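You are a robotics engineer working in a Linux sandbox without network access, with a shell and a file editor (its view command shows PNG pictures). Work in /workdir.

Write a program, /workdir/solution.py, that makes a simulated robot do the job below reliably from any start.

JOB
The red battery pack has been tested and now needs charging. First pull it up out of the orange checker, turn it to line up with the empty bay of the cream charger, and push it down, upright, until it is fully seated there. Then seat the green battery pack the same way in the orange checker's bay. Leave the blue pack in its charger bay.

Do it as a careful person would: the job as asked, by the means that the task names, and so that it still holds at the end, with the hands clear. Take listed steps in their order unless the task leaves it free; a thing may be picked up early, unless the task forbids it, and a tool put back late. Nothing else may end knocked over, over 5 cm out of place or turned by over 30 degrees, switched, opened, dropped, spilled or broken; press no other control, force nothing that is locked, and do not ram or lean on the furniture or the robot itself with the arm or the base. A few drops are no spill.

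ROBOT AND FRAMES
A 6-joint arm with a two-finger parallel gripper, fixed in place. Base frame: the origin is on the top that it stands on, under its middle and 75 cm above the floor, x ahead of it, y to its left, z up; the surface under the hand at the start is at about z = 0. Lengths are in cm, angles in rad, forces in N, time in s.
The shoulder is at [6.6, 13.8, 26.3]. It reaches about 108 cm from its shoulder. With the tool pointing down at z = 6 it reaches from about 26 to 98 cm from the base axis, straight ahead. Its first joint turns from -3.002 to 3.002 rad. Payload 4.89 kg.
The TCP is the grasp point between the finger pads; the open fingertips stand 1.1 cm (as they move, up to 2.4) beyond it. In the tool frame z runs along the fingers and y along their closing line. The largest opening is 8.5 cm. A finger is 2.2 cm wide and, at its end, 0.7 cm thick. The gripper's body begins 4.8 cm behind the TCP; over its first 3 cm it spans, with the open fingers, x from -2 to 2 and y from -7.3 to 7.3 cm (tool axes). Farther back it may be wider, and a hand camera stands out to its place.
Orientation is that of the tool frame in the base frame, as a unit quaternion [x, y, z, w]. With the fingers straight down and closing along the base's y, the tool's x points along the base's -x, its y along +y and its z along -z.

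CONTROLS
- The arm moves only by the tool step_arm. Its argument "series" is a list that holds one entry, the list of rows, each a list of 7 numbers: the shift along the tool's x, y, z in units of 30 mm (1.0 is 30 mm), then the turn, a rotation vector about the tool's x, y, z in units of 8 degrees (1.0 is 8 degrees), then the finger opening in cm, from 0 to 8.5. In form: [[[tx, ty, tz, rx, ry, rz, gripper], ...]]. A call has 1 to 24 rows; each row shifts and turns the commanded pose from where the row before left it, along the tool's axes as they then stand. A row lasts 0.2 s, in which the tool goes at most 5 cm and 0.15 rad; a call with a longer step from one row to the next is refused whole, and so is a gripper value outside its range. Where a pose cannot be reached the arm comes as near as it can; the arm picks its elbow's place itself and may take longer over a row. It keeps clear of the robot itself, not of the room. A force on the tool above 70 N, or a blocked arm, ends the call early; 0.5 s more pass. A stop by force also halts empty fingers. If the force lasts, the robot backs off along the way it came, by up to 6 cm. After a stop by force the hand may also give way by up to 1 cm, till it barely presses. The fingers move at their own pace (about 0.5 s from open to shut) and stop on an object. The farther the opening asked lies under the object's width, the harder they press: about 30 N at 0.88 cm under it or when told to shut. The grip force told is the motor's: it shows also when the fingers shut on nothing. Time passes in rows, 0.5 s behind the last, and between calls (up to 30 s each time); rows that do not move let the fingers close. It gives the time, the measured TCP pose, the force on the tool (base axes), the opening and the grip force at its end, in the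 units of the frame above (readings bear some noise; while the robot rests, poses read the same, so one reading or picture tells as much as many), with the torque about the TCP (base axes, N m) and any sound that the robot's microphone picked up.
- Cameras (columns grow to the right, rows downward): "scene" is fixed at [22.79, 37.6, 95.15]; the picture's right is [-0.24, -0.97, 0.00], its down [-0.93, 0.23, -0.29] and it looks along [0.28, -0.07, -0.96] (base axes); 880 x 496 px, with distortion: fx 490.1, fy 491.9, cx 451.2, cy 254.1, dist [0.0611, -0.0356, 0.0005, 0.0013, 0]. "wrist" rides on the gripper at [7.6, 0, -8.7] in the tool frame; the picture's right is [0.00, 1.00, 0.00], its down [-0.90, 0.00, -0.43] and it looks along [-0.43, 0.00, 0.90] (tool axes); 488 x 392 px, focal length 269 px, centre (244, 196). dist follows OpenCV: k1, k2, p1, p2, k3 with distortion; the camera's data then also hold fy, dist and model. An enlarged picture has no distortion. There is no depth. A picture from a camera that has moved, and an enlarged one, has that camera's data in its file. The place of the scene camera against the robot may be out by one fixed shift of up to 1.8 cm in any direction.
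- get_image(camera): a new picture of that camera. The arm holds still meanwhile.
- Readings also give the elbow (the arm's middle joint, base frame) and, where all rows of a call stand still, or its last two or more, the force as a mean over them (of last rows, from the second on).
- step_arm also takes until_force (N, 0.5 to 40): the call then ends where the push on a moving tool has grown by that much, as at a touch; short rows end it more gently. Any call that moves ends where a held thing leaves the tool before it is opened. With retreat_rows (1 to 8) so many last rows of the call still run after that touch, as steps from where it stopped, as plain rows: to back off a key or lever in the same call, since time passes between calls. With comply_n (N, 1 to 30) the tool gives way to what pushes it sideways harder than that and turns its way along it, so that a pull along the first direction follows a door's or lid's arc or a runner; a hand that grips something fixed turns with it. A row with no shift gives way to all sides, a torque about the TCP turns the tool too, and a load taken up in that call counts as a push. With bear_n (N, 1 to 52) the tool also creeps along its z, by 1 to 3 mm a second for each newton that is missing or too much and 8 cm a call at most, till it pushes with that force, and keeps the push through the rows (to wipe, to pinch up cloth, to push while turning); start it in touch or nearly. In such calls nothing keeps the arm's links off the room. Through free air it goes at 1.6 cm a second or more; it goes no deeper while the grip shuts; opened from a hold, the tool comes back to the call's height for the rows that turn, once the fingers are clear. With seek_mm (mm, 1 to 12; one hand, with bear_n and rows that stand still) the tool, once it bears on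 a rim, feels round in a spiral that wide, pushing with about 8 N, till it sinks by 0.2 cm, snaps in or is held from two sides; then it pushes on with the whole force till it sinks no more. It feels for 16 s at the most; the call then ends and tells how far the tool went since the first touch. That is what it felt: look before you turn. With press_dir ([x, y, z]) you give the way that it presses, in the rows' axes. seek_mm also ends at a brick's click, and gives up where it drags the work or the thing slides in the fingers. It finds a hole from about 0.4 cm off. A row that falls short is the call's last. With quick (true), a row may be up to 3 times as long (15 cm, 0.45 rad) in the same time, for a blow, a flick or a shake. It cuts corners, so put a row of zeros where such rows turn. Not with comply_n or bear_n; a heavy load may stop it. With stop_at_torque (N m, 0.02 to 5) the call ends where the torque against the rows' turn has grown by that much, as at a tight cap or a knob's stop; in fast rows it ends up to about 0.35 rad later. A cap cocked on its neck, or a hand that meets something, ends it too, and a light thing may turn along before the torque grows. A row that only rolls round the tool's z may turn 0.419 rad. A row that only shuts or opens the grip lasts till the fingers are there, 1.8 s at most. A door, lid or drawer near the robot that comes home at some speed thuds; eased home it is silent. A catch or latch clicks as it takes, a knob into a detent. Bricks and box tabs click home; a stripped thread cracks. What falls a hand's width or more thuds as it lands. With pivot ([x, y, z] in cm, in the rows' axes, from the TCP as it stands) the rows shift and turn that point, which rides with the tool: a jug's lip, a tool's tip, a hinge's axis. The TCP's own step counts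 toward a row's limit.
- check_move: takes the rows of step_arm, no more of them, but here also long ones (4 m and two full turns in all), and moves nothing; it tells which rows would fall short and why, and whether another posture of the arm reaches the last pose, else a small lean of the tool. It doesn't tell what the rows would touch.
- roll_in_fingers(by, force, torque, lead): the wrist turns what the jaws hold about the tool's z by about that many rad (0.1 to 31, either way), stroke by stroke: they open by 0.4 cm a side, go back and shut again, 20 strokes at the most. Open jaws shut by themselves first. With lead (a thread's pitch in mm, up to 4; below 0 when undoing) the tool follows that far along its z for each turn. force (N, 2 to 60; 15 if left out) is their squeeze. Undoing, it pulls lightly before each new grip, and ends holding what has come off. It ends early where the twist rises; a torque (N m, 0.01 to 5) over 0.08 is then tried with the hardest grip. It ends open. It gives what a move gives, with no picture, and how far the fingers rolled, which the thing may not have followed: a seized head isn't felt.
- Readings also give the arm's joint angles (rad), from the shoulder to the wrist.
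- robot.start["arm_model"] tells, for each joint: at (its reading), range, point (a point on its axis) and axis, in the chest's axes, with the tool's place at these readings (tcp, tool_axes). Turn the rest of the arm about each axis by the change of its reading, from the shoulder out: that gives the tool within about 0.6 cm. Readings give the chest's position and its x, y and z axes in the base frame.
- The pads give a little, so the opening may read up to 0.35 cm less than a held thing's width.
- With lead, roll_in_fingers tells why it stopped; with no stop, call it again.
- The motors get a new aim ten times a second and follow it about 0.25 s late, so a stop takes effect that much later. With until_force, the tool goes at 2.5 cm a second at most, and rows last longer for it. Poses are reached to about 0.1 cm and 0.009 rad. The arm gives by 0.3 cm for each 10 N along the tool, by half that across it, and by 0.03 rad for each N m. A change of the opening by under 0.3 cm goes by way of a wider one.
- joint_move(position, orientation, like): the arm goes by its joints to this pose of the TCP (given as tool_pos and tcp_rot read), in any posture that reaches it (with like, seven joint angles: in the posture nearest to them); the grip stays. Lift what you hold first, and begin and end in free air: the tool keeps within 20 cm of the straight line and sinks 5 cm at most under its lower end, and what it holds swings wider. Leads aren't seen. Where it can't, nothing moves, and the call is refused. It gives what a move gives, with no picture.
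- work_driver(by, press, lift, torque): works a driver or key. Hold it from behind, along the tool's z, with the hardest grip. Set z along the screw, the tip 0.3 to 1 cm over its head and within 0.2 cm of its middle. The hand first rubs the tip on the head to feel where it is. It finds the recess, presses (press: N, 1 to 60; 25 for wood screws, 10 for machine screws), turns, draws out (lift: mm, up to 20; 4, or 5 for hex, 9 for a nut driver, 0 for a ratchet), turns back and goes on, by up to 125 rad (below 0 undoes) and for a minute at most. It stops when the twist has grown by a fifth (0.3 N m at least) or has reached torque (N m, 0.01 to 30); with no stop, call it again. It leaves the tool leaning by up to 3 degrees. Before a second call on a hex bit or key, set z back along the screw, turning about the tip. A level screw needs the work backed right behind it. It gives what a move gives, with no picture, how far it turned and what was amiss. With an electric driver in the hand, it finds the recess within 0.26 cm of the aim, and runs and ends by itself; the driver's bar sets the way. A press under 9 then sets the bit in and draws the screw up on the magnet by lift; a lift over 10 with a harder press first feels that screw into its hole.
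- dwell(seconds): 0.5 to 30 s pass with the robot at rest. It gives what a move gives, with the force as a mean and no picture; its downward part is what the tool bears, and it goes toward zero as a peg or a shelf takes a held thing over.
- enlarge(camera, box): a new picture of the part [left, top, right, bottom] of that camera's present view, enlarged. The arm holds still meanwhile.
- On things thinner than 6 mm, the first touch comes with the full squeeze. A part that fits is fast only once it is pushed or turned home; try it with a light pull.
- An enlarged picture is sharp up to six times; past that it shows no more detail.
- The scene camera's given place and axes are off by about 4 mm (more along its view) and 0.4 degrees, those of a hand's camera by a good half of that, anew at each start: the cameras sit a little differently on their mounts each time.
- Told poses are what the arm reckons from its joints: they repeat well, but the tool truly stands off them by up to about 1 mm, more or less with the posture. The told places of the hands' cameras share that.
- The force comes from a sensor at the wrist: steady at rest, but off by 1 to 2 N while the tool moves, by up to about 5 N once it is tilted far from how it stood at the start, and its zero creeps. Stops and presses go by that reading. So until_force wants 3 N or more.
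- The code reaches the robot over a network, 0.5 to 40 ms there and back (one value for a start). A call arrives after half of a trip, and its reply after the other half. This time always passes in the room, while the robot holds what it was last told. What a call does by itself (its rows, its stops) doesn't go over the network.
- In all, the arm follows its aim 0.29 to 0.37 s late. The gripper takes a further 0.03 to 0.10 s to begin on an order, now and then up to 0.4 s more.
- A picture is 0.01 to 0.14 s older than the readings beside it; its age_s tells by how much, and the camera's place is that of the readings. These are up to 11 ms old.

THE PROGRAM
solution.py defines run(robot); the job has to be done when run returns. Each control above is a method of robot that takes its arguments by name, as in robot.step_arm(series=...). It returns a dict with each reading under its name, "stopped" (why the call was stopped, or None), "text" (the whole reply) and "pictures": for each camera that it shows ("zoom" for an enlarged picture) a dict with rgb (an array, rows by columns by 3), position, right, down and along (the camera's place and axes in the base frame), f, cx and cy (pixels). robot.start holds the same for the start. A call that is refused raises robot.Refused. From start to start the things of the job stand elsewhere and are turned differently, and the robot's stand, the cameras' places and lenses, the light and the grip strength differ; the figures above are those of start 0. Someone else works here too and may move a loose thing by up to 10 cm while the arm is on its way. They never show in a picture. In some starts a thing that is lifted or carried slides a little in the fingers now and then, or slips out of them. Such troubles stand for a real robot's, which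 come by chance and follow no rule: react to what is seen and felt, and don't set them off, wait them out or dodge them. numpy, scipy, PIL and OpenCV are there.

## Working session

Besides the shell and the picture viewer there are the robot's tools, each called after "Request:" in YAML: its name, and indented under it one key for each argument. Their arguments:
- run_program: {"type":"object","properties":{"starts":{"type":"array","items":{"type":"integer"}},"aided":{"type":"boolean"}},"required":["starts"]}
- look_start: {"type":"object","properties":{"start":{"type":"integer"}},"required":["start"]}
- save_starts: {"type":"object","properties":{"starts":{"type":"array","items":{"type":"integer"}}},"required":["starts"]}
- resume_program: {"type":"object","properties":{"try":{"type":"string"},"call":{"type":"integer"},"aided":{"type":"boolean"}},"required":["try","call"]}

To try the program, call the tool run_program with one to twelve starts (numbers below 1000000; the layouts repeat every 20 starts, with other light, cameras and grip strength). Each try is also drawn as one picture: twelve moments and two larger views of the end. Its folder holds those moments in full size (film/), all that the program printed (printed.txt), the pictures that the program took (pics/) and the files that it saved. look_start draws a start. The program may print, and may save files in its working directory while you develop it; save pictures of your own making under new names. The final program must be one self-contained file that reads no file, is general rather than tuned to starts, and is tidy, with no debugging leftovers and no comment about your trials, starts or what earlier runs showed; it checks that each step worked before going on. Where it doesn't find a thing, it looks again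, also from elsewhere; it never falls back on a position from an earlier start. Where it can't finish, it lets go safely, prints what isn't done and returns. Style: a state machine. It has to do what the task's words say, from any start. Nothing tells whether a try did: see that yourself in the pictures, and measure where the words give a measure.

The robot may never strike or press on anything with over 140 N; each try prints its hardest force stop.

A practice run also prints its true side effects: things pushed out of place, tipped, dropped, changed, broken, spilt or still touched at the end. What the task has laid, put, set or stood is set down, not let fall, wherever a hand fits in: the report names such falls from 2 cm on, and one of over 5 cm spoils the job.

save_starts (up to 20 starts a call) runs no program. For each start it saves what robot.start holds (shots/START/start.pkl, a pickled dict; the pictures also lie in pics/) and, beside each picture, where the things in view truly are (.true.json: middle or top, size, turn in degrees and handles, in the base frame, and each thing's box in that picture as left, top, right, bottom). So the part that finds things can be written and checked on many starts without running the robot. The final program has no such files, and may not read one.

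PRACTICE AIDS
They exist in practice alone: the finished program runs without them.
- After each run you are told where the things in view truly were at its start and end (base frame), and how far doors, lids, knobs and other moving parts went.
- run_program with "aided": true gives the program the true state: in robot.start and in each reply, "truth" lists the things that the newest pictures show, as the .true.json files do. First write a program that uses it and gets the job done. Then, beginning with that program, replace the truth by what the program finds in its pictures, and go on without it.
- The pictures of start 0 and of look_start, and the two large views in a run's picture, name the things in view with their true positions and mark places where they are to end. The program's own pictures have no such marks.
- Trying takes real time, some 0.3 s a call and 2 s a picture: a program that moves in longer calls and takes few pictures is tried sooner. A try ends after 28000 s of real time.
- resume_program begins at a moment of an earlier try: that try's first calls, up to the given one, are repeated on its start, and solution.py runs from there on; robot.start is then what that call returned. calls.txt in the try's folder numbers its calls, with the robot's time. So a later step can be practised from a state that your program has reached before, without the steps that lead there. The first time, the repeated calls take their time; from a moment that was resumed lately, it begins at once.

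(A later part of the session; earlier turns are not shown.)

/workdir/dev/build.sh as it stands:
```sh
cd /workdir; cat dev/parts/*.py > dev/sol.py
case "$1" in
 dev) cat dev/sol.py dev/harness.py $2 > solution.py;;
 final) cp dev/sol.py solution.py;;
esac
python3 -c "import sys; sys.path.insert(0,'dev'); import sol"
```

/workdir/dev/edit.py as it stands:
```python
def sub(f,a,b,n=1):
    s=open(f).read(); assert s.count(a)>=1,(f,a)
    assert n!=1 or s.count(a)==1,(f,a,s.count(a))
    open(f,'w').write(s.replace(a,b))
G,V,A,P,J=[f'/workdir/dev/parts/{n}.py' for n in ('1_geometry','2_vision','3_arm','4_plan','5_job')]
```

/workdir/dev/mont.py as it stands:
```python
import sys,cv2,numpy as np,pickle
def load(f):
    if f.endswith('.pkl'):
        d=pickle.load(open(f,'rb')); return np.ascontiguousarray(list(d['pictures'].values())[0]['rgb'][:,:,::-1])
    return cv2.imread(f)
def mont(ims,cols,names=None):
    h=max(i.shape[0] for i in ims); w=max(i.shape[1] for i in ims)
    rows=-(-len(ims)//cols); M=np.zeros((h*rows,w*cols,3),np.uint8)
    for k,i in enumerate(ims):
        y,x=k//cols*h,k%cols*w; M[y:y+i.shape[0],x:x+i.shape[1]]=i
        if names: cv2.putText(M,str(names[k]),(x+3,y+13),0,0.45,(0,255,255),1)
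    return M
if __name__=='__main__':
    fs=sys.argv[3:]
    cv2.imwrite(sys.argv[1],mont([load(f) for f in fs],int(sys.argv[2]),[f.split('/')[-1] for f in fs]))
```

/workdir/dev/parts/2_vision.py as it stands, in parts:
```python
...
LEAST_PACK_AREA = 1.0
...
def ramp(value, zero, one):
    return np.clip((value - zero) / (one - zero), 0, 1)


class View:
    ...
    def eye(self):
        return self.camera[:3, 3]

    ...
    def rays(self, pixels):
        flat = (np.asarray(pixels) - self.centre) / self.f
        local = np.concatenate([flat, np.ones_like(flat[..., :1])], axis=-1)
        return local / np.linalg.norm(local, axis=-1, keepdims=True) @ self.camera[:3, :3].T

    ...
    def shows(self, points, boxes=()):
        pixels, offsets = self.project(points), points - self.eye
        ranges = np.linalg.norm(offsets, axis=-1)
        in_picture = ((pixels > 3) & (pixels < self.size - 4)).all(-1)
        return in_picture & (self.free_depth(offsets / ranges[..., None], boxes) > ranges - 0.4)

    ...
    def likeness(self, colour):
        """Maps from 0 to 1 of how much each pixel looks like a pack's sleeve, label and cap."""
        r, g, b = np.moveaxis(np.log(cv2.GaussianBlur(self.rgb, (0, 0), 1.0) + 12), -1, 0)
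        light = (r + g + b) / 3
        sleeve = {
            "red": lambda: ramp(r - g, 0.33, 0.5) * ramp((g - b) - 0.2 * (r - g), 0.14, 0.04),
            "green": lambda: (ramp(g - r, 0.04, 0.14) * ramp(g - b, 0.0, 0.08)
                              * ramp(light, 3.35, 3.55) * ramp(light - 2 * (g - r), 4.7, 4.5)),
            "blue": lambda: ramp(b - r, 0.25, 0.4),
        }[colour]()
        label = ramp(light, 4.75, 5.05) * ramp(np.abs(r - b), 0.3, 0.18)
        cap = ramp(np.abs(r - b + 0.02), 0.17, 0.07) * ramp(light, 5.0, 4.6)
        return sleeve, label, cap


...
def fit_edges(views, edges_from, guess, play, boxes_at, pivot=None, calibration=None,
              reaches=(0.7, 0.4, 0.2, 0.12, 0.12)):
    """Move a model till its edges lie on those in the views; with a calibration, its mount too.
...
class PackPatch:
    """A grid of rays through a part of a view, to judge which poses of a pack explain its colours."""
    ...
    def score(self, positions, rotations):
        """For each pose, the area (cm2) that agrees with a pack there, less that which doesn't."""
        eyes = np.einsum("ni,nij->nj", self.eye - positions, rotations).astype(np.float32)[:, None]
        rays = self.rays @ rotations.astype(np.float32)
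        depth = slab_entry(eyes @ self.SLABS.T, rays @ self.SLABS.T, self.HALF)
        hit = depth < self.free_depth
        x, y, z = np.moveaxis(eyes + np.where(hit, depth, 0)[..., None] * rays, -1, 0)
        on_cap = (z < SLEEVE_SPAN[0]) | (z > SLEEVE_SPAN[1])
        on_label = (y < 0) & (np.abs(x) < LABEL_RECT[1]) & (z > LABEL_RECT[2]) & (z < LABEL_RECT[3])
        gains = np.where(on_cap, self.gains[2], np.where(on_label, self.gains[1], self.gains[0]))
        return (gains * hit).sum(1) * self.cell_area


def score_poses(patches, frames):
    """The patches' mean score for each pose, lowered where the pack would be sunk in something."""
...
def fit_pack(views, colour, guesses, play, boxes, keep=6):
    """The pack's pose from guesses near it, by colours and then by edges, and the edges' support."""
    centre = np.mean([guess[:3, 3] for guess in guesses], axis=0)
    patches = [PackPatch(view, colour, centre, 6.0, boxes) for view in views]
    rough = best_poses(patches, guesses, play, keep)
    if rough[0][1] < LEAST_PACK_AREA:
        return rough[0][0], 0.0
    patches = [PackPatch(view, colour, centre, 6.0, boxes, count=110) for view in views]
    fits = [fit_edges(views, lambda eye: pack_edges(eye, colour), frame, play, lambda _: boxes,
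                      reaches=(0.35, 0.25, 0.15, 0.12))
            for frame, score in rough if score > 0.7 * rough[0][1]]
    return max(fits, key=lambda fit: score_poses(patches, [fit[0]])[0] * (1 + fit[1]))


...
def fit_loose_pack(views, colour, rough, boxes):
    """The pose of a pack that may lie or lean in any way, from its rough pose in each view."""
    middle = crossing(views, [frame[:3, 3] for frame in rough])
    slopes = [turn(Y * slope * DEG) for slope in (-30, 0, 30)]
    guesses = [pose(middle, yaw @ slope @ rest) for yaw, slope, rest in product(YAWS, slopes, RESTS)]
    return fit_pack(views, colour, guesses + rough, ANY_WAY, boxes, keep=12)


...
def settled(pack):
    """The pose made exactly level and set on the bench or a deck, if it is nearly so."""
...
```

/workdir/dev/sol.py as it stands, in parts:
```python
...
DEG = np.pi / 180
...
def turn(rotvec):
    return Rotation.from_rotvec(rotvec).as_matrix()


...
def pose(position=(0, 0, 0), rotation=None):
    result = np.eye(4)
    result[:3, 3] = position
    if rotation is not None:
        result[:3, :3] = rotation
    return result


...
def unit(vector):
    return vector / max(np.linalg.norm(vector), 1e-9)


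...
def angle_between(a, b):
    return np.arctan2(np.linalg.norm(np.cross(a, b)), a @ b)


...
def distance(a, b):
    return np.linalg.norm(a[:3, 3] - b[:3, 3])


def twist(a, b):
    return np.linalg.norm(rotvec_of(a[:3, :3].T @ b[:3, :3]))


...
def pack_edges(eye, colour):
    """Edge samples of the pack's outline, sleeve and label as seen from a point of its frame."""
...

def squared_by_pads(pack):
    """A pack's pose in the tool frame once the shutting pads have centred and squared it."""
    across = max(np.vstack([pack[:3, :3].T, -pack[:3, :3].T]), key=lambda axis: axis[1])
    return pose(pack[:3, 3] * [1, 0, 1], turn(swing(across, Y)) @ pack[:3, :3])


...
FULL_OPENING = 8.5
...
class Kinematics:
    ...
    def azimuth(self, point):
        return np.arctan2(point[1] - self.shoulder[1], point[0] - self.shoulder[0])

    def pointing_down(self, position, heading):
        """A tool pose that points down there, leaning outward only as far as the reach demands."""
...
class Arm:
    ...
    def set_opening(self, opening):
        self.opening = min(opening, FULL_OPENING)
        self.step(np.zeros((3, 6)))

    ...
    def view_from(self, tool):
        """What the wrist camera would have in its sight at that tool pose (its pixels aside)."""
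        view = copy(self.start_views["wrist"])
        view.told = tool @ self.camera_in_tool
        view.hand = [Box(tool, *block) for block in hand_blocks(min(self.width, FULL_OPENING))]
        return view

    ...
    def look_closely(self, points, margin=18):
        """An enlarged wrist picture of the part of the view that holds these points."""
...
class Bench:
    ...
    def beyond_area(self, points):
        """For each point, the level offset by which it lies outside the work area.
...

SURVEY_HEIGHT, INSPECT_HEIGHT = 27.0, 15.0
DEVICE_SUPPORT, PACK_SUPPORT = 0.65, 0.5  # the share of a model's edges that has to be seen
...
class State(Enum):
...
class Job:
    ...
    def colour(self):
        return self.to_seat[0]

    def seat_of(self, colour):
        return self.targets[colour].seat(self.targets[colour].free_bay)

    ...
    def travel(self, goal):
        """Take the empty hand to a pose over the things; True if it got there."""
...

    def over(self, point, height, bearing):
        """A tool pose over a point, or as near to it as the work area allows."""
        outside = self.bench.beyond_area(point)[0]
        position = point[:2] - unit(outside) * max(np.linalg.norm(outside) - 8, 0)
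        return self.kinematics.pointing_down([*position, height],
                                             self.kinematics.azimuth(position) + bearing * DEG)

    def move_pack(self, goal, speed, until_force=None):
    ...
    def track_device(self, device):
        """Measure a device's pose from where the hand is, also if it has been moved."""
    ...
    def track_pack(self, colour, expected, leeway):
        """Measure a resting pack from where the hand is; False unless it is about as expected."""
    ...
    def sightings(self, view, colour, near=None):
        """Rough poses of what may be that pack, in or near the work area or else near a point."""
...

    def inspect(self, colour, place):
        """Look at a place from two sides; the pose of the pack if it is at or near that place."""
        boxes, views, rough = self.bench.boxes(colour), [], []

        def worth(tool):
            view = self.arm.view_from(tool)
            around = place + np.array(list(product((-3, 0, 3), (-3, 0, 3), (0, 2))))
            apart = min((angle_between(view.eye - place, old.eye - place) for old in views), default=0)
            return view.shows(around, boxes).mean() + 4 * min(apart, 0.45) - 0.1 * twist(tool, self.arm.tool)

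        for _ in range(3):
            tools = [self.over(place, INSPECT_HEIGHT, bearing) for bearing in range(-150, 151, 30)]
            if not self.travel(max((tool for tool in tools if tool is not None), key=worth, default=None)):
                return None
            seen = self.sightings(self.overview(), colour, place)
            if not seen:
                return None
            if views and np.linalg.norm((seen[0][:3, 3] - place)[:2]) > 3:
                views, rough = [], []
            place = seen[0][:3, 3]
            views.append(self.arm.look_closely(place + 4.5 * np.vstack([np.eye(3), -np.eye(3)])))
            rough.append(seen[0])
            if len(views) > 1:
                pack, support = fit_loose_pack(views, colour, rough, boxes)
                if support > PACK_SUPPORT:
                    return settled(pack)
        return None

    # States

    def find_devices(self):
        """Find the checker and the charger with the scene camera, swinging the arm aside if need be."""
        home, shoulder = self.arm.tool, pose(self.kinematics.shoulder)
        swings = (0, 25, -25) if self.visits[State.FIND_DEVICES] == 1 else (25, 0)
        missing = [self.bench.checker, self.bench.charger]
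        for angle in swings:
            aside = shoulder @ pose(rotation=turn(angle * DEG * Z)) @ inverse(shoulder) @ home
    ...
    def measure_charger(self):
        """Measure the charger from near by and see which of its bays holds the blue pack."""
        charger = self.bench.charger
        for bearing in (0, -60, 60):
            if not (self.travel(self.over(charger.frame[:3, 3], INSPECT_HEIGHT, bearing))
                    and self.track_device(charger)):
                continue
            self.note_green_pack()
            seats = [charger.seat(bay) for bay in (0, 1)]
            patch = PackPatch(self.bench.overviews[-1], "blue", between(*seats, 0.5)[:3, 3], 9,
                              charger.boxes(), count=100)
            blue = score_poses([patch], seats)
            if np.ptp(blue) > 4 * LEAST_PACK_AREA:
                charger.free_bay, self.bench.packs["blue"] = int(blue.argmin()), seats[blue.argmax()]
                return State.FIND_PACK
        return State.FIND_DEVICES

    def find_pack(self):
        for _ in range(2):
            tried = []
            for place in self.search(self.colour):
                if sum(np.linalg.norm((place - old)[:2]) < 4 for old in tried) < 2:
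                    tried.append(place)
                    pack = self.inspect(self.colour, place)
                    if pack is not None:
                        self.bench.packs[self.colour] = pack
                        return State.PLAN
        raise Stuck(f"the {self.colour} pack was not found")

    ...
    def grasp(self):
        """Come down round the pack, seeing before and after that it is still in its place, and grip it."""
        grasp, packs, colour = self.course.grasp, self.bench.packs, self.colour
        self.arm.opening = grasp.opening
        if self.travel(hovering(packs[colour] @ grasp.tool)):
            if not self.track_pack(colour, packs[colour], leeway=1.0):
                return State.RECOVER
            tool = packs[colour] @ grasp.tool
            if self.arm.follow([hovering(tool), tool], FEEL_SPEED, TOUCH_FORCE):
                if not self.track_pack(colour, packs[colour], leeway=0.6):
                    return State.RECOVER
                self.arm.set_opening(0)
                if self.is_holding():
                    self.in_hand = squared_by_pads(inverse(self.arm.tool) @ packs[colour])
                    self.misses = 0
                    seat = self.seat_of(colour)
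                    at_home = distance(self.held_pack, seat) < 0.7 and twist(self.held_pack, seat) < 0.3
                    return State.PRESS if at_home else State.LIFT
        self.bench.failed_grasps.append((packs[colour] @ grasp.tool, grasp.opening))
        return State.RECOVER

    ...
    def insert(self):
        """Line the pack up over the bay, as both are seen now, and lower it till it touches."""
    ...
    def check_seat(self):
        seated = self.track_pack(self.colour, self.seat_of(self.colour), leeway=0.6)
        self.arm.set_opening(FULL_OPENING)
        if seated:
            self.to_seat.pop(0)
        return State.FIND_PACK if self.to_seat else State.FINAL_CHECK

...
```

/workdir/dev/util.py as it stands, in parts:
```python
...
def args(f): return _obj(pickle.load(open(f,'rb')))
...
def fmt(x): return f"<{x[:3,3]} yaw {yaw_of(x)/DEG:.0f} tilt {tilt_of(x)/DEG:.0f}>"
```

View /workdir/dev/a.png

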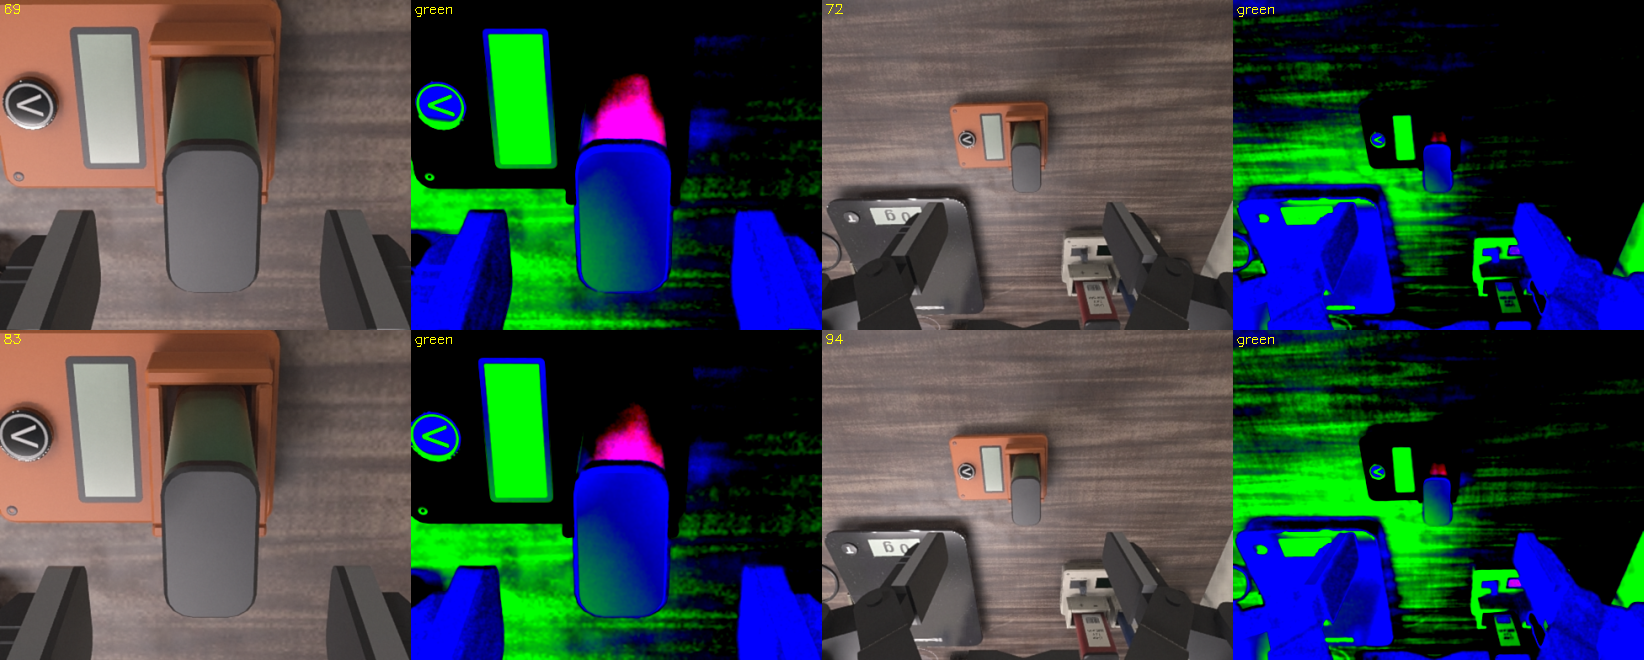

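```bash
cd /workdir; python3 - <<'EOF'
import sys; sys.path.insert(0,'dev')
from edit import *
sub(V,"ramp(light, 5.0, 4.6)","ramp(light, 5.1, 4.8)")
sub(V,'''        return (gains * hit).sum(1) * self.cell_area
''','''        # A side that is seen at a grazing angle mirrors its surroundings, and may lack its colour.
        facing = np.abs(np.where(np.abs(x) - 0.9 > np.abs(y), rays[..., 0], rays[..., 1]))
        gains = np.where(on_cap, gains, np.maximum(gains, -0.3 - 0.7 * ramp(facing, 0.3, 0.6)))
        return (gains * hit).sum(1) * self.cell_area
''')
sub(V,'''    if rough[0][1] < LEAST_PACK_AREA:
        return rough[0][0], 0.0
''','''    if rough[0][1] <= 0:
        return rough[0][0], 0.0
''')
sub(J,'''    def over(self, point, height, bearing):
        """A tool pose over a point, or as near to it as the work area allows."""
        outside = self.bench.beyond_area(point)[0]
        position = point[:2] - unit(outside) * max(np.linalg.norm(outside) - 8, 0)
        return self.kinematics.pointing_down([*position, height],
                                             self.kinematics.azimuth(position) + bearing * DEG)
''','''    def over(self, point, height, bearing, back=0.0):
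        """A tool pose over a point, drawn back toward the camera's side, and kept near the work area."""
        heading = self.kinematics.azimuth(point) + bearing * DEG
        point = point - back * turn(heading * Z) @ X
        outside = self.bench.beyond_area(point)[0]
        position = point[:2] - unit(outside) * max(np.linalg.norm(outside) - 7, 0)
        return self.kinematics.pointing_down([*position, height], heading)
''')
s=open(J).read()
a=s.index('    def inspect(self'); b=s.index('    # States')
s=s[:a]+'''    def inspect(self, colour, place):
        """Look at a place from two sides; the pose of the pack if it is at or near that place."""
        boxes, eyes, views, rough = self.bench.boxes(colour), [], [], []

        def worth(tool):
            view = self.arm.view_from(tool)
            around = place + np.array(list(product((-3, 0, 3), (-3, 0, 3), (0, 2))))
            apart = min((angle_between(view.eye - place, eye - place) for eye in eyes), default=0)
            return view.shows(around, boxes).mean() + 4 * min(apart, 0.7) - 0.1 * twist(tool, self.arm.tool)

        for _ in range(4):
            tools = [self.over(place, INSPECT_HEIGHT, bearing, INSPECT_BACK) for bearing in range(-150, 151, 30)]
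            if not self.travel(max((tool for tool in tools if tool is not None), key=worth, default=None)):
                return None
            overview = self.overview()
            eyes.append(overview.eye)
            seen = self.sightings(overview, colour, place)
            if not seen:
                if len(eyes) > len(views) + 1:
                    return None
                continue
            if np.linalg.norm((seen[0][:3, 3] - place)[:2]) > 4:
                eyes, views, rough = eyes[-1:], [], []
            place = seen[0][:3, 3]
            views.append(self.arm.look_closely(place + 4.5 * np.vstack([np.eye(3), -np.eye(3)])))
            rough.append(seen[0])
            if len(views) > 1:
                pack, support = fit_loose_pack(views, colour, rough, boxes)
                if support > PACK_SUPPORT:
                    return pack
        return None

'''+s[b:]
open(J,'w').write(s)
sub(J,'''                        self.bench.packs[self.colour] = pack
                        return State.PLAN''','''                        self.bench.packs[self.colour] = settled(pack)
                        return State.PLAN''')
sub(J,'''SURVEY_HEIGHT, INSPECT_HEIGHT = 27.0, 15.0''','''SURVEY_HEIGHT, INSPECT_HEIGHT, INSPECT_BACK = 27.0, 15.0, 6.0''')
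sub(J,'''        seated = self.track_pack(self.colour, self.seat_of(self.colour), leeway=0.6)
        self.arm.set_opening(FULL_OPENING)
        if seated:
            self.to_seat.pop(0)
''','''        """Measure from two sides that the pack stands upright on the floor of its bay."""
        seat = self.seat_of(self.colour)
        self.arm.set_opening(FULL_OPENING)
        pack = self.inspect(self.colour, seat[:3, 3])
        if pack is not None and is_in_seat(pack, seat) and pack[2, 3] < seat[2, 3] + 0.3:
            self.bench.packs[self.to_seat.pop(0)] = seat
''')
sub(J,'''                    seat = self.seat_of(colour)
                    at_home = distance(self.held_pack, seat) < 0.7 and twist(self.held_pack, seat) < 0.3
                    return State.PRESS if at_home else State.LIFT
''','''                    return State.PRESS if is_in_seat(self.held_pack, self.seat_of(colour)) else State.LIFT
''')
sub(J,'''INSPECT_HEIGHT, bearing))
                        and self.track_device(device)''','''INSPECT_HEIGHT, bearing, INSPECT_BACK))
                        and self.track_device(device)''')
sub(G,'''def squared_by_pads(''','''def is_in_seat(pack, seat):
    return distance(pack, seat) < 0.7 and twist(pack, seat) < 0.25


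def squared_by_pads(''')
EOF
sh dev/build.sh dev; cat > /tmp/a.py <<'EOF'
import sys; sys.path.insert(0,'/workdir/dev')
from util import *
for f in sorted(glob.glob('/workdir/runs/007_*/*_fit_pack.pkl')):
    a=args(f)
    if len(a[0])>1: continue
    p,s=fit_pack(*a); patch=PackPatch(a[0][0],a[1],p[:3,3],6,a[4]); out=f'{f[14:-13]} {a[1]} {fmt(p)} {s:.2f} sc {score_poses([patch],[p])[0]:.1f} | absent:'
    for d in (3.5*X,-3.5*X,2.5*Y,-2.5*Y):
        q,s=fit_pack(a[0],a[1],[a[2][0]@pose(d)],*a[3:]); out+=f' {s:.2f}/{distance(q,p):.1f}'
    print(out)
EOF
python3 /tmp/a.py
```

```text
007_start10/023 red <[ 8.08 74.17  5.2 ] yaw 0 tilt 0> 0.88 sc 7.5 | absent: 0.00/6.5 0.29/1.0 0.21/0.9 0.88/0.0
007_start10/025 red <[ 8.14 74.18  5.2 ] yaw 0 tilt 0> 0.88 sc 10.1 | absent: 0.00/3.4 0.63/0.6 0.00/5.0 0.88/0.0
007_start10/040 red <[28.38 82.19  5.2 ] yaw -90 tilt 0> 0.90 sc 2.9 | absent: 0.00/2.7 0.00/1.8 0.46/0.5 0.00/1.6
007_start10/051 green <[ 0.67 44.99  3.6 ] yaw 175 tilt 0> 0.98 sc 7.2 | absent: 0.00/1.9 0.25/0.7 0.98/0.0 0.98/0.0
007_start10/053 green <[ 0.7  44.95  3.6 ] yaw 175 tilt 0> 0.99 sc 10.7 | absent: 0.24/1.0 0.99/0.0 0.99/0.0 0.00/4.9
007_start10/069 green <[ 8.18 74.3   5.2 ] yaw 0 tilt 0> 0.75 sc 4.0 | absent: 0.31/0.8 0.00/6.9 0.38/0.3 0.75/0.0
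007_start10/083 green <[ 8.2  74.29  5.2 ] yaw 0 tilt 0> 0.72 sc 2.9 | absent: 0.00/2.9 0.00/6.7 0.42/0.2 0.72/0.0
007_start9/023 red <[ 8.1  84.29  5.2 ] yaw 0 tilt 0> 0.91 sc 8.5 | absent: 0.00/3.1 0.00/2.7 0.52/0.4 0.91/0.0
007_start9/025 red <[ 8.12 84.24  5.2 ] yaw 1 tilt 0> 0.87 sc 12.3 | absent: 0.00/3.1 0.32/0.8 0.00/4.9 0.87/0.0
007_start9/040 red <[28.44 92.32  5.2 ] yaw -89 tilt 0> 0.90 sc 5.3 | absent: 0.00/3.7 0.00/1.7 0.91/0.0 0.84/0.0
007_start9/049 green <[10.68 55.88  3.6 ] yaw 67 tilt 0> 0.98 sc 6.3 | absent: 0.00/1.5 0.98/0.0 0.80/0.1 0.98/0.0
007_start9/051 green <[10.66 55.83  3.6 ] yaw 67 tilt 0> 0.93 sc 10.5 | absent: 0.21/0.9 0.09/1.8 0.84/0.1 0.95/0.0
007_start9/066 green <[ 8.04 84.3   5.2 ] yaw -0 tilt 0> 0.77 sc 4.4 | absent: 0.00/2.8 0.00/6.8 0.00/2.8 0.77/0.0
007_start9/070 red <[28.46 92.36  5.2 ] yaw -90 tilt 0> 0.78 sc 4.7 | absent: 0.00/3.1 0.00/1.6 0.51/0.5 0.00/1.4
007_start9/073 green <[ 8.08 84.31  5.2 ] yaw -0 tilt 0> 0.85 sc 7.3 | absent: 0.00/3.0 0.33/1.2 0.00/5.4 0.00/4.5
```

```bash
cd /workdir; python3 - <<'EOF'
import sys; sys.path.insert(0,'dev')
from edit import *
sub(V,'''    fits = [fit_edges(views, lambda eye: pack_edges(eye, colour), frame, play, lambda _: boxes,
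                      reaches=(0.35, 0.25, 0.15, 0.12))
            for frame, score in rough if score > 0.7 * rough[0][1]]
    return max(fits, key=lambda fit: score_poses(patches, [fit[0]])[0] * (1 + fit[1]))
''','''    scale = max(rough[0][1], 5 * LEAST_PACK_AREA)
    starts = [frame for frame, score in rough if score > rough[0][1] - 0.3 * scale] + guesses[-1:]
    fits = [fit_edges(views, lambda eye: pack_edges(eye, colour), frame, play, lambda _: boxes,
                      reaches=(0.35, 0.25, 0.15, 0.12)) for frame in starts]
    return max(fits, key=lambda fit: score_poses(patches, [fit[0]])[0] / scale + 0.8 * fit[1])
''')
EOF
sh dev/build.sh dev
```

```text
(no output)
```

Request:
run_program:
  starts: [1,4,5,7,11,12,14]
  aided: true

```text
start 1: the program ran to its end; ended at 465 s after 266 calls; force stops 0; side effects: none; picture: runs/008_start1/film.png
truly, at the start (base frame, cm): battery pack middle [8.0, 74.2, 5.2], turned 0.0 degrees; second charger bay top [28.2, 82.0, 1.6], turned -90.0 degrees; battery pack middle [3.4, 44.8, 3.6], turned -6.0 degrees; checker bay top [8.0, 74.2, 1.6], turned 0.0 degrees; soldering station switch middle [45.0, 41.5, 9.4], slid to 0.0 (shut 0.0, open 1.0); soldering iron middle [37.1, 28.0, 4.2], turned -90.0 degrees; iron cord middle [26.7, 39.0, 0.7]; heat dial middle [41.1, 38.8, 2.7], turned to 0.0 degrees (shut 0.0, open 180.0); iron stand middle [36.0, 28.0, 2.9], turned -90.0 degrees; soldering station middle [48.5, 41.0, 4.4], turned -90.0 degrees; flux brush middle [34.2, 47.5, 0.4], turned -8.0 degrees; wire offcut middle [21.4, 22.4, 0.1], turned -33.0 degrees; lid middle [54.0, 53.5, 14.4], turned -90.0 degrees; brass wool middle [41.5, 19.5, 2.0], slid to -0.0 (shut 0.0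, open 1.0); bench scale tare button middle [17.4, 53.0, 1.9], slid to -0.0 (shut 0.0, open 0.2); brass wool tip cleaner middle [41.5, 19.5, 1.4], turned -90.0 degrees
truly, at the end (base frame, cm): battery pack middle [28.4, 82.2, 5.2], turned -90.0 degrees; second charger bay top [28.2, 82.0, 1.6], turned -90.0 degrees; battery pack middle [8.0, 74.3, 5.2], turned 0.0 degrees; checker bay top [8.0, 74.2, 1.6], turned 0.0 degrees; checker button middle [8.0, 68.2, 1.8], slid to -0.0 (shut 0.0, open 0.2); pack checker middle [8.0, 71.6, 1.9], turned 0.0 degrees; charger switch middle [24.2, 81.3, 2.2], slid to 0.0 (shut 0.0, open 1.0); bench scale tare button middle [17.4, 53.0, 1.9], slid to -0.0 (shut 0.0, open 0.2); battery pack middle [28.2, 88.0, 5.2], turned -90.0 degrees; bench scale middle [26.0, 58.5, 0.9], turned -90.0 degrees; pack charger middle [26.1, 85.0, 1.9], turned -90.0 degrees; pack charger plug middle [31.0, 100.8, 12.0], turned 0.0 degrees; pack charger cord middle [29.7, 97.2, 2.6]; board brush middle [43.0, 64.0, 1.7], turned -90.0 degrees
truly, parts that move: soldering station switch slides from 0 (shut) to 10 (open) mm: 0 at the start, 0 to 0 on the way, 0 at the end; heat dial turns from 0 (shut) to 180 (open) degrees: 0 at the start, 0 to 0 on the way, 0 at the end; brass wool slides from 0 (shut) to 10 (open) mm: -0 at the start, -0 to -0 on the way, -0 at the end; bench scale tare button slides from 0 (shut) to 2 (open) mm: -0 at the start, -0 to -0 on the way, -0 at the end; checker button slides from 0 (shut) to 2 (open) mm: -0 at the start, -0 to -0 on the way, -0 at the end; charger switch slides from 0 (shut) to 10 (open) mm: 0 at the start, 0 to 0 on the way, 0 at the end; sprung jaw of the board holder slides from 0 (shut) to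 14 (open) mm: 3.8 at the start, 3.8 to 3.8 on the way, 3.8 at the end
The green pack slipped out of the fingers; looking for it.
The green pack slipped out of the fingers; looking for it.
The green pack slipped out of the fingers; looking for it.
The green pack slipped out of the fingers; looking for it.
Done: the red pack is seated in the charger and the green pack in the checker.
find plan gras lift carr inse pres chec find plan gras lift carr reco find plan gras reco find plan gras lift carr set_ find plan gras lift reco find plan gras lift set_ find plan gras lift carr reco find plan gras lift carr reco find plan gras lift carr set_ find plan gras lift carr set_ find plan gras lift set_ find plan gras lift carr inse pres chec fina

start 4: the program ran to its end; ended at 389 s after 234 calls; force stops 0; side effects: none; picture: runs/008_start4/film.png
truly, at the start (base frame, cm): battery pack middle [65.2, 53.9, 5.2], turned -45.0 degrees; second charger bay top [85.0, 45.1, 1.6], turned -135.0 degrees; battery pack middle [43.9, 47.3, 3.6], turned -77.0 degrees; checker bay top [65.2, 53.9, 1.6], turned -45.0 degrees; fume extractor switch middle [52.0, -23.0, 15.2], slid to 0.0 (shut 0.0, open 1.0); soldering iron middle [53.1, 0.6, 4.2], turned -135.0 degrees; brass wool middle [50.2, -8.5, 2.0], slid to -0.0 (shut 0.0, open 1.0); fan rotor middle [51.6, -23.3, 8.1], turned to 0.0 degrees (shut 0.0, open 360.0); soldering station switch middle [68.2, 4.6, 9.4], slid to 0.0 (shut 0.0, open 1.0); brass wool tip cleaner middle [50.2, -8.5, 1.4], turned -135.0 degrees; iron stand middle [52.3, 1.4, 2.9], turned -135.0 degrees; fume extractor middle [51.6, -23.3, 7.3], turned -135.0 degrees; green motor driver board middle [35.0, -0.3, 2.5], turned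 -135.0 degrees; screw terminal middle [44.4, -12.2, 0.5], turned -102.0 degrees; wire offcut middle [39.8, -8.1, 0.1], turned 29.0 degrees; sprung jaw of the board holder middle [32.3, -3.0, 1.9], slid to 0.38 (shut 0.0, open 1.4)
truly, at the end (base frame, cm): battery pack middle [85.2, 45.3, 5.2], turned -135.0 degrees; second charger bay top [85.0, 45.1, 1.6], turned -135.0 degrees; battery pack middle [65.3, 53.9, 5.2], turned -46.0 degrees; checker bay top [65.2, 53.9, 1.6], turned -45.0 degrees; checker button middle [61.0, 49.7, 1.8], slid to -0.0 (shut 0.0, open 0.2); pack checker middle [63.4, 52.1, 1.9], turned -45.0 degrees; charger switch middle [81.7, 47.5, 2.2], slid to 0.0 (shut 0.0, open 1.0); bench scale tare button middle [56.8, 32.3, 1.9], slid to -0.0 (shut 0.0, open 0.2); battery pack middle [89.2, 49.4, 5.2], turned -135.0 degrees; bench scale middle [66.8, 30.1, 0.9], turned -135.0 degrees; pack charger middle [85.6, 48.7, 1.9], turned -135.0 degrees; pack charger plug middle [100.3, 56.5, 12.0], turned -45.0 degrees; pack charger cord middle [96.8, 54.8, 2.6]; nylon bush middle [95.4, 22.9, 23.4], turned -124.0 degrees; rubber foot middle [88.1, 15.7, 23.4], turned -150.0 degrees
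truly, parts that move: fume extractor switch slides from 0 (shut) to 10 (open) mm: 0 at the start, 0 to 0 on the way, 0 at the end; brass wool slides from 0 (shut) to 10 (open) mm: -0 at the start, -0 to -0 on the way, -0 at the end; fan rotor turns from 0 (shut) to 360 (open) degrees: 0 at the start, 0 to 0 on the way, 0 at the end; soldering station switch slides from 0 (shut) to 10 (open) mm: 0 at the start, 0 to 0 on the way, 0 at the end; sprung jaw of the board holder slides from 0 (shut) to 14 (open) mm: 3.8 at the start, 3.8 to 3.8 on the way, 3.8 at the end; checker button slides from 0 (shut) to 2 (open) mm: -0 at the start, -0 to -0 on the way, -0 at the end; charger switch slides from 0 (shut) to 10 (open) mm: 0 at the start, 0 to 0 on the way, 0 at the end; bench scale tare button slides from 0 (shut) to 2 (open) mm: -0 at the start, -0 to -0 on the way, -0 at the end
The red pack slipped out of the fingers; looking for it.
The green pack slipped out of the fingers; looking for it.
The green pack slipped out of the fingers; looking for it.
The green pack slipped out of the fingers; looking for it.
Done: the red pack is seated in the charger and the green pack in the checker.
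find plan gras lift carr reco find plan gras lift carr set_ find plan gras lift carr set_ find plan gras lift carr set_ find plan gras lift carr inse pres chec find plan gras pres chec find plan gras lift reco find plan gras lift carr reco find plan gras lift reco find plan gras lift carr inse pres chec fina

start 5: the program ran to its end; ended at 414 s after 252 calls; force stops 0; side effects: none; picture: runs/008_start5/film.png
truly, at the start (base frame, cm): battery pack middle [58.1, 53.9, 5.2], turned -45.0 degrees; second charger bay top [77.9, 45.1, 1.6], turned -135.0 degrees; battery pack middle [40.0, 59.4, 3.6], turned 11.0 degrees; checker bay top [58.1, 53.9, 1.6], turned -45.0 degrees; bench scale tare button middle [49.8, 32.2, 1.9], slid to -0.0 (shut 0.0, open 0.2); checker button middle [53.9, 49.6, 1.8], slid to -0.0 (shut 0.0, open 0.2)
truly, at the end (base frame, cm): battery pack middle [78.1, 45.3, 5.2], turned -135.0 degrees; second charger bay top [77.9, 45.1, 1.6], turned -135.0 degrees; battery pack middle [58.2, 54.0, 5.2], turned -45.0 degrees; checker bay top [58.1, 53.9, 1.6], turned -45.0 degrees; checker button middle [53.9, 49.7, 1.8], slid to -0.0 (shut 0.0, open 0.2); pack checker middle [56.3, 52.1, 1.9], turned -45.0 degrees; charger switch middle [74.6, 47.4, 2.2], slid to 0.0 (shut 0.0, open 1.0); bench scale tare button middle [49.8, 32.2, 1.9], slid to -0.0 (shut 0.0, open 0.2); battery pack middle [82.2, 49.4, 5.2], turned -135.0 degrees; bench scale middle [59.8, 30.1, 0.9], turned -135.0 degrees; pack charger middle [78.6, 48.7, 1.9], turned -135.0 degrees; pack charger cord middle [89.7, 54.8, 2.6]; board brush middle [75.7, 21.9, 1.7], turned -135.0 degrees
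truly, parts that move: bench scale tare button slides from 0 (shut) to 2 (open) mm: -0 at the start, -0 to -0 on the way, -0 at the end; checker button slides from 0 (shut) to 2 (open) mm: -0 at the start, -0 to -0 on the way, -0 at the end; charger switch slides from 0 (shut) to 10 (open) mm: 0 at the start, 0 to 0 on the way, 0 at the end; third second parts cabinet drawer slides from 0 (shut) to 125 (open) mm: 0 at the start, 0 to 0 on the way, 0 at the end; third left parts cabinet drawer slides from 0 (shut) to 125 (open) mm: 0 at the start, 0 to 0 on the way, 0 at the end; bottom second parts cabinet drawer slides from 0 (shut) to 125 (open) mm: 0 at the start, 0 to 0 on the way, 0 at the end; bottom left parts cabinet drawer slides from 0 (shut) to 125 (open) mm: 0 at the start, 0 to 0 on the way, 0 at the end; third right parts cabinet drawer slides from 0 (shut) to 125 (open) mm: 0 at the start, 0 to 0 on the way, 0 at the end
The red pack slipped out of the fingers; looking for it.
The red pack slipped out of the fingers; looking for it.
The green pack slipped out of the fingers; looking for it.
The green pack slipped out of the fingers; looking for it.
The green pack slipped out of the fingers; looking for it.
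Done: the red pack is seated in the charger and the green pack in the checker.
find plan gras lift carr reco find plan gras lift carr reco find plan gras lift carr inse pres chec find plan gras lift carr reco find plan gras lift carr reco find plan gras lift carr set_ find plan gras reco find plan gras lift carr set_ find plan gras lift carr reco find plan gras lift carr set_ find plan gras lift carr inse pres chec fina

start 7: the program ran to its end; ended at 638 s after 355 calls; force stops 0; side effects: none; picture: runs/008_start7/film.png
truly, at the start (base frame, cm): battery pack middle [3.0, 79.2, 5.2], turned 0.0 degrees; second charger bay top [23.2, 87.0, 1.6], turned -90.0 degrees; battery pack middle [10.7, 77.0, 3.6], turned -88.0 degrees; soldering station switch middle [40.0, 46.5, 9.4], slid to 0.0 (shut 0.0, open 1.0); soldering iron middle [32.1, 33.0, 4.2], turned -90.0 degrees; heat dial middle [36.1, 43.8, 2.7], turned to 0.0 degrees (shut 0.0, open 180.0); iron cord middle [21.7, 44.0, 0.7]; flux brush middle [29.2, 52.5, 0.4], turned -8.0 degrees; soldering station middle [43.5, 46.0, 4.4], turned -90.0 degrees; lid middle [49.0, 58.5, 14.4], turned -90.0 degrees; iron stand middle [31.0, 33.0, 2.9], turned -90.0 degrees; bench scale tare button middle [12.4, 58.0, 1.9], slid to -0.0 (shut 0.0, open 0.2); rinsing beaker middle [38.0, 60.0, 3.8], turned -90.0 degrees; bench scale middle [21.0, 63.5, 0.9], turned -90.0 degrees; wire offcut middle [27.4, 26.1, 0.1], turned -19.0 degrees; wire offcut middle [16.4, 27.4, 0.1], turned -33.0 degrees
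truly, at the end (base frame, cm): battery pack middle [23.2, 87.1, 5.2], turned -90.0 degrees; second charger bay top [23.2, 87.0, 1.6], turned -90.0 degrees; battery pack middle [2.9, 79.2, 5.2], turned 0.0 degrees; checker bay top [3.0, 79.2, 1.6], turned 0.0 degrees; checker button middle [3.0, 73.2, 1.8], slid to -0.0 (shut 0.0, open 0.2); pack checker middle [3.0, 76.6, 1.9], turned 0.0 degrees; charger switch middle [19.2, 86.3, 2.2], slid to 0.0 (shut 0.0, open 1.0); battery pack middle [23.2, 93.0, 5.2], turned -90.0 degrees; bench scale middle [21.0, 63.4, 0.9], turned -90.0 degrees; pack charger middle [21.1, 90.0, 1.9], turned -90.0 degrees; pack charger plug middle [26.0, 105.8, 12.0], turned 0.0 degrees; pack charger cord middle [24.7, 102.2, 2.6]; board brush middle [38.0, 69.0, 1.7], turned -90.0 degrees
truly, parts that move: soldering station switch slides from 0 (shut) to 10 (open) mm: 0 at the start, 0 to 0 on the way, 0 at the end; heat dial turns from 0 (shut) to 180 (open) degrees: 0 at the start, 0 to 0 on the way, 0 at the end; bench scale tare button slides from 0 (shut) to 2 (open) mm: -0 at the start, -0 to -0 on the way, -0 at the end; checker button slides from 0 (shut) to 2 (open) mm: -0 at the start, -0 to -0 on the way, -0 at the end; charger switch slides from 0 (shut) to 10 (open) mm: 0 at the start, 0 to 0 on the way, 0 at the end; second second parts cabinet drawer slides from 0 (shut) to 125 (open) mm: 0 at the start, 0 to 0 on the way, 0 at the end; sprung jaw of the board holder slides from 0 (shut) to 14 (open) mm: 3.8 at the start, 3.8 to 3.8 on the way, 3.8 at the end
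The green pack slipped out of the fingers; looking for it.
The green pack slipped out of the fingers; looking for it.
The green pack slipped out of the fingers; looking for it.
The green pack slipped out of the fingers; looking for it.
Done: the red pack is seated in the charger and the green pack in the checker.
find plan gras lift carr inse pres chec find plan gras lift reco find plan gras lift carr set_ find plan gras reco find plan gras reco find plan gras reco find plan gras reco find plan gras reco find plan gras lift carr set_ find plan gras lift carr set_ find plan gras lift carr set_ find plan gras lift carr set_ find plan gras lift reco find plan gras lift carr set_ find plan gras lift carr reco find plan gras lift reco find plan gras lift carr set_ find plan gras lift carr inse pres chec fina

start 11: the program ran to its end; ended at 131 s after 83 calls; force stops 0; side effects: none; picture: runs/008_start11/film.png
truly, at the start (base frame, cm): battery pack middle [54.6, 43.3, 5.2], turned -45.0 degrees; second charger bay top [74.4, 34.5, 1.6], turned -135.0 degrees; battery pack middle [32.6, 14.9, 3.6], turned 176.0 degrees; checker bay top [54.6, 43.3, 1.6], turned -45.0 degrees; rubber foot middle [77.5, 5.0, 23.4], turned -150.0 degrees; rubber foot middle [80.4, 4.5, 23.4], turned -138.0 degrees; bench scale tare button middle [46.2, 21.6, 1.9], slid to -0.0 (shut 0.0, open 0.2); bench scale middle [56.2, 19.5, 0.9], turned -135.0 degrees; washer middle [79.5, 5.6, 15.9], turned -122.0 degrees; top right parts cabinet drawer middle [81.8, 1.6, 24.8], slid to 0.0 (shut 0.0, open 12.5); soldering station switch middle [57.6, -6.0, 9.4], slid to 0.0 (shut 0.0, open 1.0); lid middle [72.5, -3.9, 14.4], turned -135.0 degrees; rinsing beaker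 middle [65.8, 5.0, 3.8], turned -135.0 degrees; flux brush middle [54.3, 5.9, 0.4], turned -53.0 degrees; second right parts cabinet drawer middle [81.8, 1.6, 17.5], slid to 0.0 (shut 0.0, open 12.5); iron cord middle [42.9, 5.2, 0.7]
truly, at the end (base frame, cm): battery pack middle [74.5, 34.8, 5.2], turned -135.0 degrees; second charger bay top [74.4, 34.5, 1.6], turned -135.0 degrees; battery pack middle [54.6, 43.3, 5.2], turned -45.0 degrees; checker bay top [54.6, 43.3, 1.6], turned -45.0 degrees; checker button middle [50.3, 39.0, 1.8], slid to -0.0 (shut 0.0, open 0.2); pack checker middle [52.7, 41.4, 1.9], turned -45.0 degrees; charger switch middle [71.1, 36.9, 2.2], slid to 0.0 (shut 0.0, open 1.0); bench scale tare button middle [46.2, 21.6, 1.9], slid to -0.0 (shut 0.0, open 0.2); battery pack middle [78.6, 38.8, 5.2], turned -135.0 degrees; bench scale middle [56.2, 19.5, 0.9], turned -135.0 degrees; pack charger middle [75.0, 38.1, 1.9], turned -135.0 degrees; pack charger plug middle [89.7, 45.8, 12.0], turned -45.0 degrees; pack charger cord middle [86.2, 44.2, 2.6]; board brush middle [72.1, 11.3, 1.7], turned -135.0 degrees
truly, parts that move: bench scale tare button slides from 0 (shut) to 2 (open) mm: -0 at the start, -0 to -0 on the way, -0 at the end; top right parts cabinet drawer slides from 0 (shut) to 125 (open) mm: 0 at the start, 0 to 0 on the way, 0 at the end; soldering station switch slides from 0 (shut) to 10 (open) mm: 0 at the start, 0 to 0 on the way, 0 at the end; second right parts cabinet drawer slides from 0 (shut) to 125 (open) mm: 0 at the start, 0 to 0 on the way, 0 at the end; checker button slides from 0 (shut) to 2 (open) mm: -0 at the start, -0 to -0 on the way, -0 at the end; charger switch slides from 0 (shut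) to 10 (open) mm: 0 at the start, 0 to 0 on the way, 0 at the end; sprung jaw of the board holder slides from 0 (shut) to 14 (open) mm: 3.8 at the start, 3.8 to 3.8 on the way, 3.8 at the end
Done: the red pack is seated in the charger and the green pack in the checker.
find plan gras lift carr inse pres chec find plan gras lift carr inse pres chec fina

start 12: the program ran to its end; ended at 128 s after 83 calls; force stops 0; side effects: none; picture: runs/008_start12/film.png
truly, at the start (base frame, cm): battery pack middle [8.0, 84.2, 5.2], turned 0.0 degrees; second charger bay top [28.2, 92.0, 1.6], turned -90.0 degrees; battery pack middle [4.2, 59.6, 3.6], turned -73.0 degrees; checker bay top [8.0, 84.2, 1.6], turned 0.0 degrees; bench scale tare button middle [17.4, 63.0, 1.9], slid to -0.0 (shut 0.0, open 0.2); iron cord middle [26.7, 49.0, 0.7]; bench scale middle [26.0, 68.5, 0.9], turned -90.0 degrees; soldering iron middle [37.1, 38.0, 4.2], turned -90.0 degrees; checker button middle [8.0, 78.2, 1.8], slid to -0.0 (shut 0.0, open 0.2); soldering station switch middle [45.0, 51.5, 9.4], slid to 0.0 (shut 0.0, open 1.0); flux brush middle [34.2, 57.5, 0.4], turned -8.0 degrees; heat dial middle [41.1, 48.8, 2.7], turned to 0.0 degrees (shut 0.0, open 180.0); pack checker middle [8.0, 81.6, 1.9], turned 0.0 degrees; iron stand middle [36.0, 38.0, 2.9], turned -90.0 degrees
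truly, at the end (base frame, cm): battery pack middle [28.3, 92.2, 5.2], turned -90.0 degrees; second charger bay top [28.2, 92.0, 1.6], turned -90.0 degrees; battery pack middle [8.0, 84.3, 5.2], turned 0.0 degrees; checker bay top [8.0, 84.2, 1.6], turned 0.0 degrees; checker button middle [8.0, 78.2, 1.8], slid to -0.0 (shut 0.0, open 0.2); pack checker middle [8.0, 81.6, 1.9], turned 0.0 degrees; charger switch middle [24.2, 91.3, 2.2], slid to 0.0 (shut 0.0, open 1.0); bench scale tare button middle [17.4, 63.0, 1.9], slid to -0.0 (shut 0.0, open 0.2); battery pack middle [28.2, 98.0, 5.2], turned -90.0 degrees; bench scale middle [26.0, 68.5, 0.9], turned -90.0 degrees; pack charger middle [26.1, 95.0, 1.9], turned -90.0 degrees; pack charger plug middle [31.0, 110.8, 12.0], turned 0.0 degrees; nylon bush middle [51.3, 83.7, 23.4], turned -79.0 degrees; rubber foot middle [51.3, 73.3, 23.4], turned -105.0 degrees
truly, parts that move: bench scale tare button slides from 0 (shut) to 2 (open) mm: -0 at the start, -0 to -0 on the way, -0 at the end; checker button slides from 0 (shut) to 2 (open) mm: -0 at the start, -0 to -0 on the way, -0 at the end; soldering station switch slides from 0 (shut) to 10 (open) mm: 0 at the start, 0 to 0 on the way, 0 at the end; heat dial turns from 0 (shut) to 180 (open) degrees: 0 at the start, 0 to 0 on the way, 0 at the end; charger switch slides from 0 (shut) to 10 (open) mm: 0 at the start, 0 to 0 on the way, 0 at the end; top drawer unit drawer slides from 0 (shut) to 455 (open) mm: 0 at the start, 0 to 0 on the way, 0 at the end; second second parts cabinet drawer slides from 0 (shut) to 125 (open) mm: 0 at the start, 0 to 0 on the way, 0 at the end; sprung jaw of the board holder slides from 0 (shut) to 14 (open) mm: 3.8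 at the start, 3.8 to 3.8 on the way, 3.8 at the end
Done: the red pack is seated in the charger and the green pack in the checker.
find plan gras lift carr inse pres chec find plan gras lift carr inse pres chec fina

start 14: the program ran to its end; ended at 125 s after 81 calls; force stops 0; side effects: none; picture: runs/008_start14/film.png
truly, at the start (base frame, cm): battery pack middle [8.0, 59.2, 5.2], turned 0.0 degrees; second charger bay top [28.2, 67.0, 1.6], turned -90.0 degrees; battery pack middle [7.0, 66.2, 3.6], turned 130.0 degrees; checker bay top [8.0, 59.2, 1.6], turned 0.0 degrees
truly, at the end (base frame, cm): battery pack middle [28.2, 67.2, 5.2], turned -90.0 degrees; second charger bay top [28.2, 67.0, 1.6], turned -90.0 degrees; battery pack middle [8.0, 59.3, 5.2], turned 0.0 degrees; checker bay top [8.0, 59.2, 1.6], turned 0.0 degrees; checker button middle [8.0, 53.2, 1.8], slid to -0.0 (shut 0.0, open 0.2); pack checker middle [8.0, 56.6, 1.9], turned 0.0 degrees; charger switch middle [24.2, 66.3, 2.2], slid to 0.0 (shut 0.0, open 1.0); battery pack middle [28.2, 73.0, 5.2], turned -90.0 degrees; bench scale middle [26.0, 43.5, 0.9], turned -90.0 degrees; pack charger middle [26.1, 70.0, 1.9], turned -90.0 degrees; pack charger plug middle [31.0, 85.8, 12.0], turned 0.0 degrees; pack charger cord middle [29.7, 82.2, 2.6]; board brush middle [43.0, 49.0, 1.7], turned -90.0 degrees
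truly, parts that move: checker button slides from 0 (shut) to 2 (open) mm: -0 at the start, -0 to -0 on the way, -0 at the end; charger switch slides from 0 (shut) to 10 (open) mm: 0 at the start, 0 to 0 on the way, 0 at the end; bench scale tare button slides from 0 (shut) to 2 (open) mm: -0 at the start, -0 to -0 on the way, -0 at the end; top drawer unit drawer slides from 0 (shut) to 455 (open) mm: 0 at the start, 0 to 0 on the way, 0 at the end; second second parts cabinet drawer slides from 0 (shut) to 125 (open) mm: 0 at the start, 0 to 0 on the way, 0 at the end
Done: the red pack is seated in the charger and the green pack in the checker.
find plan gras lift carr inse pres chec find plan gras lift carr inse pres chec fina
```

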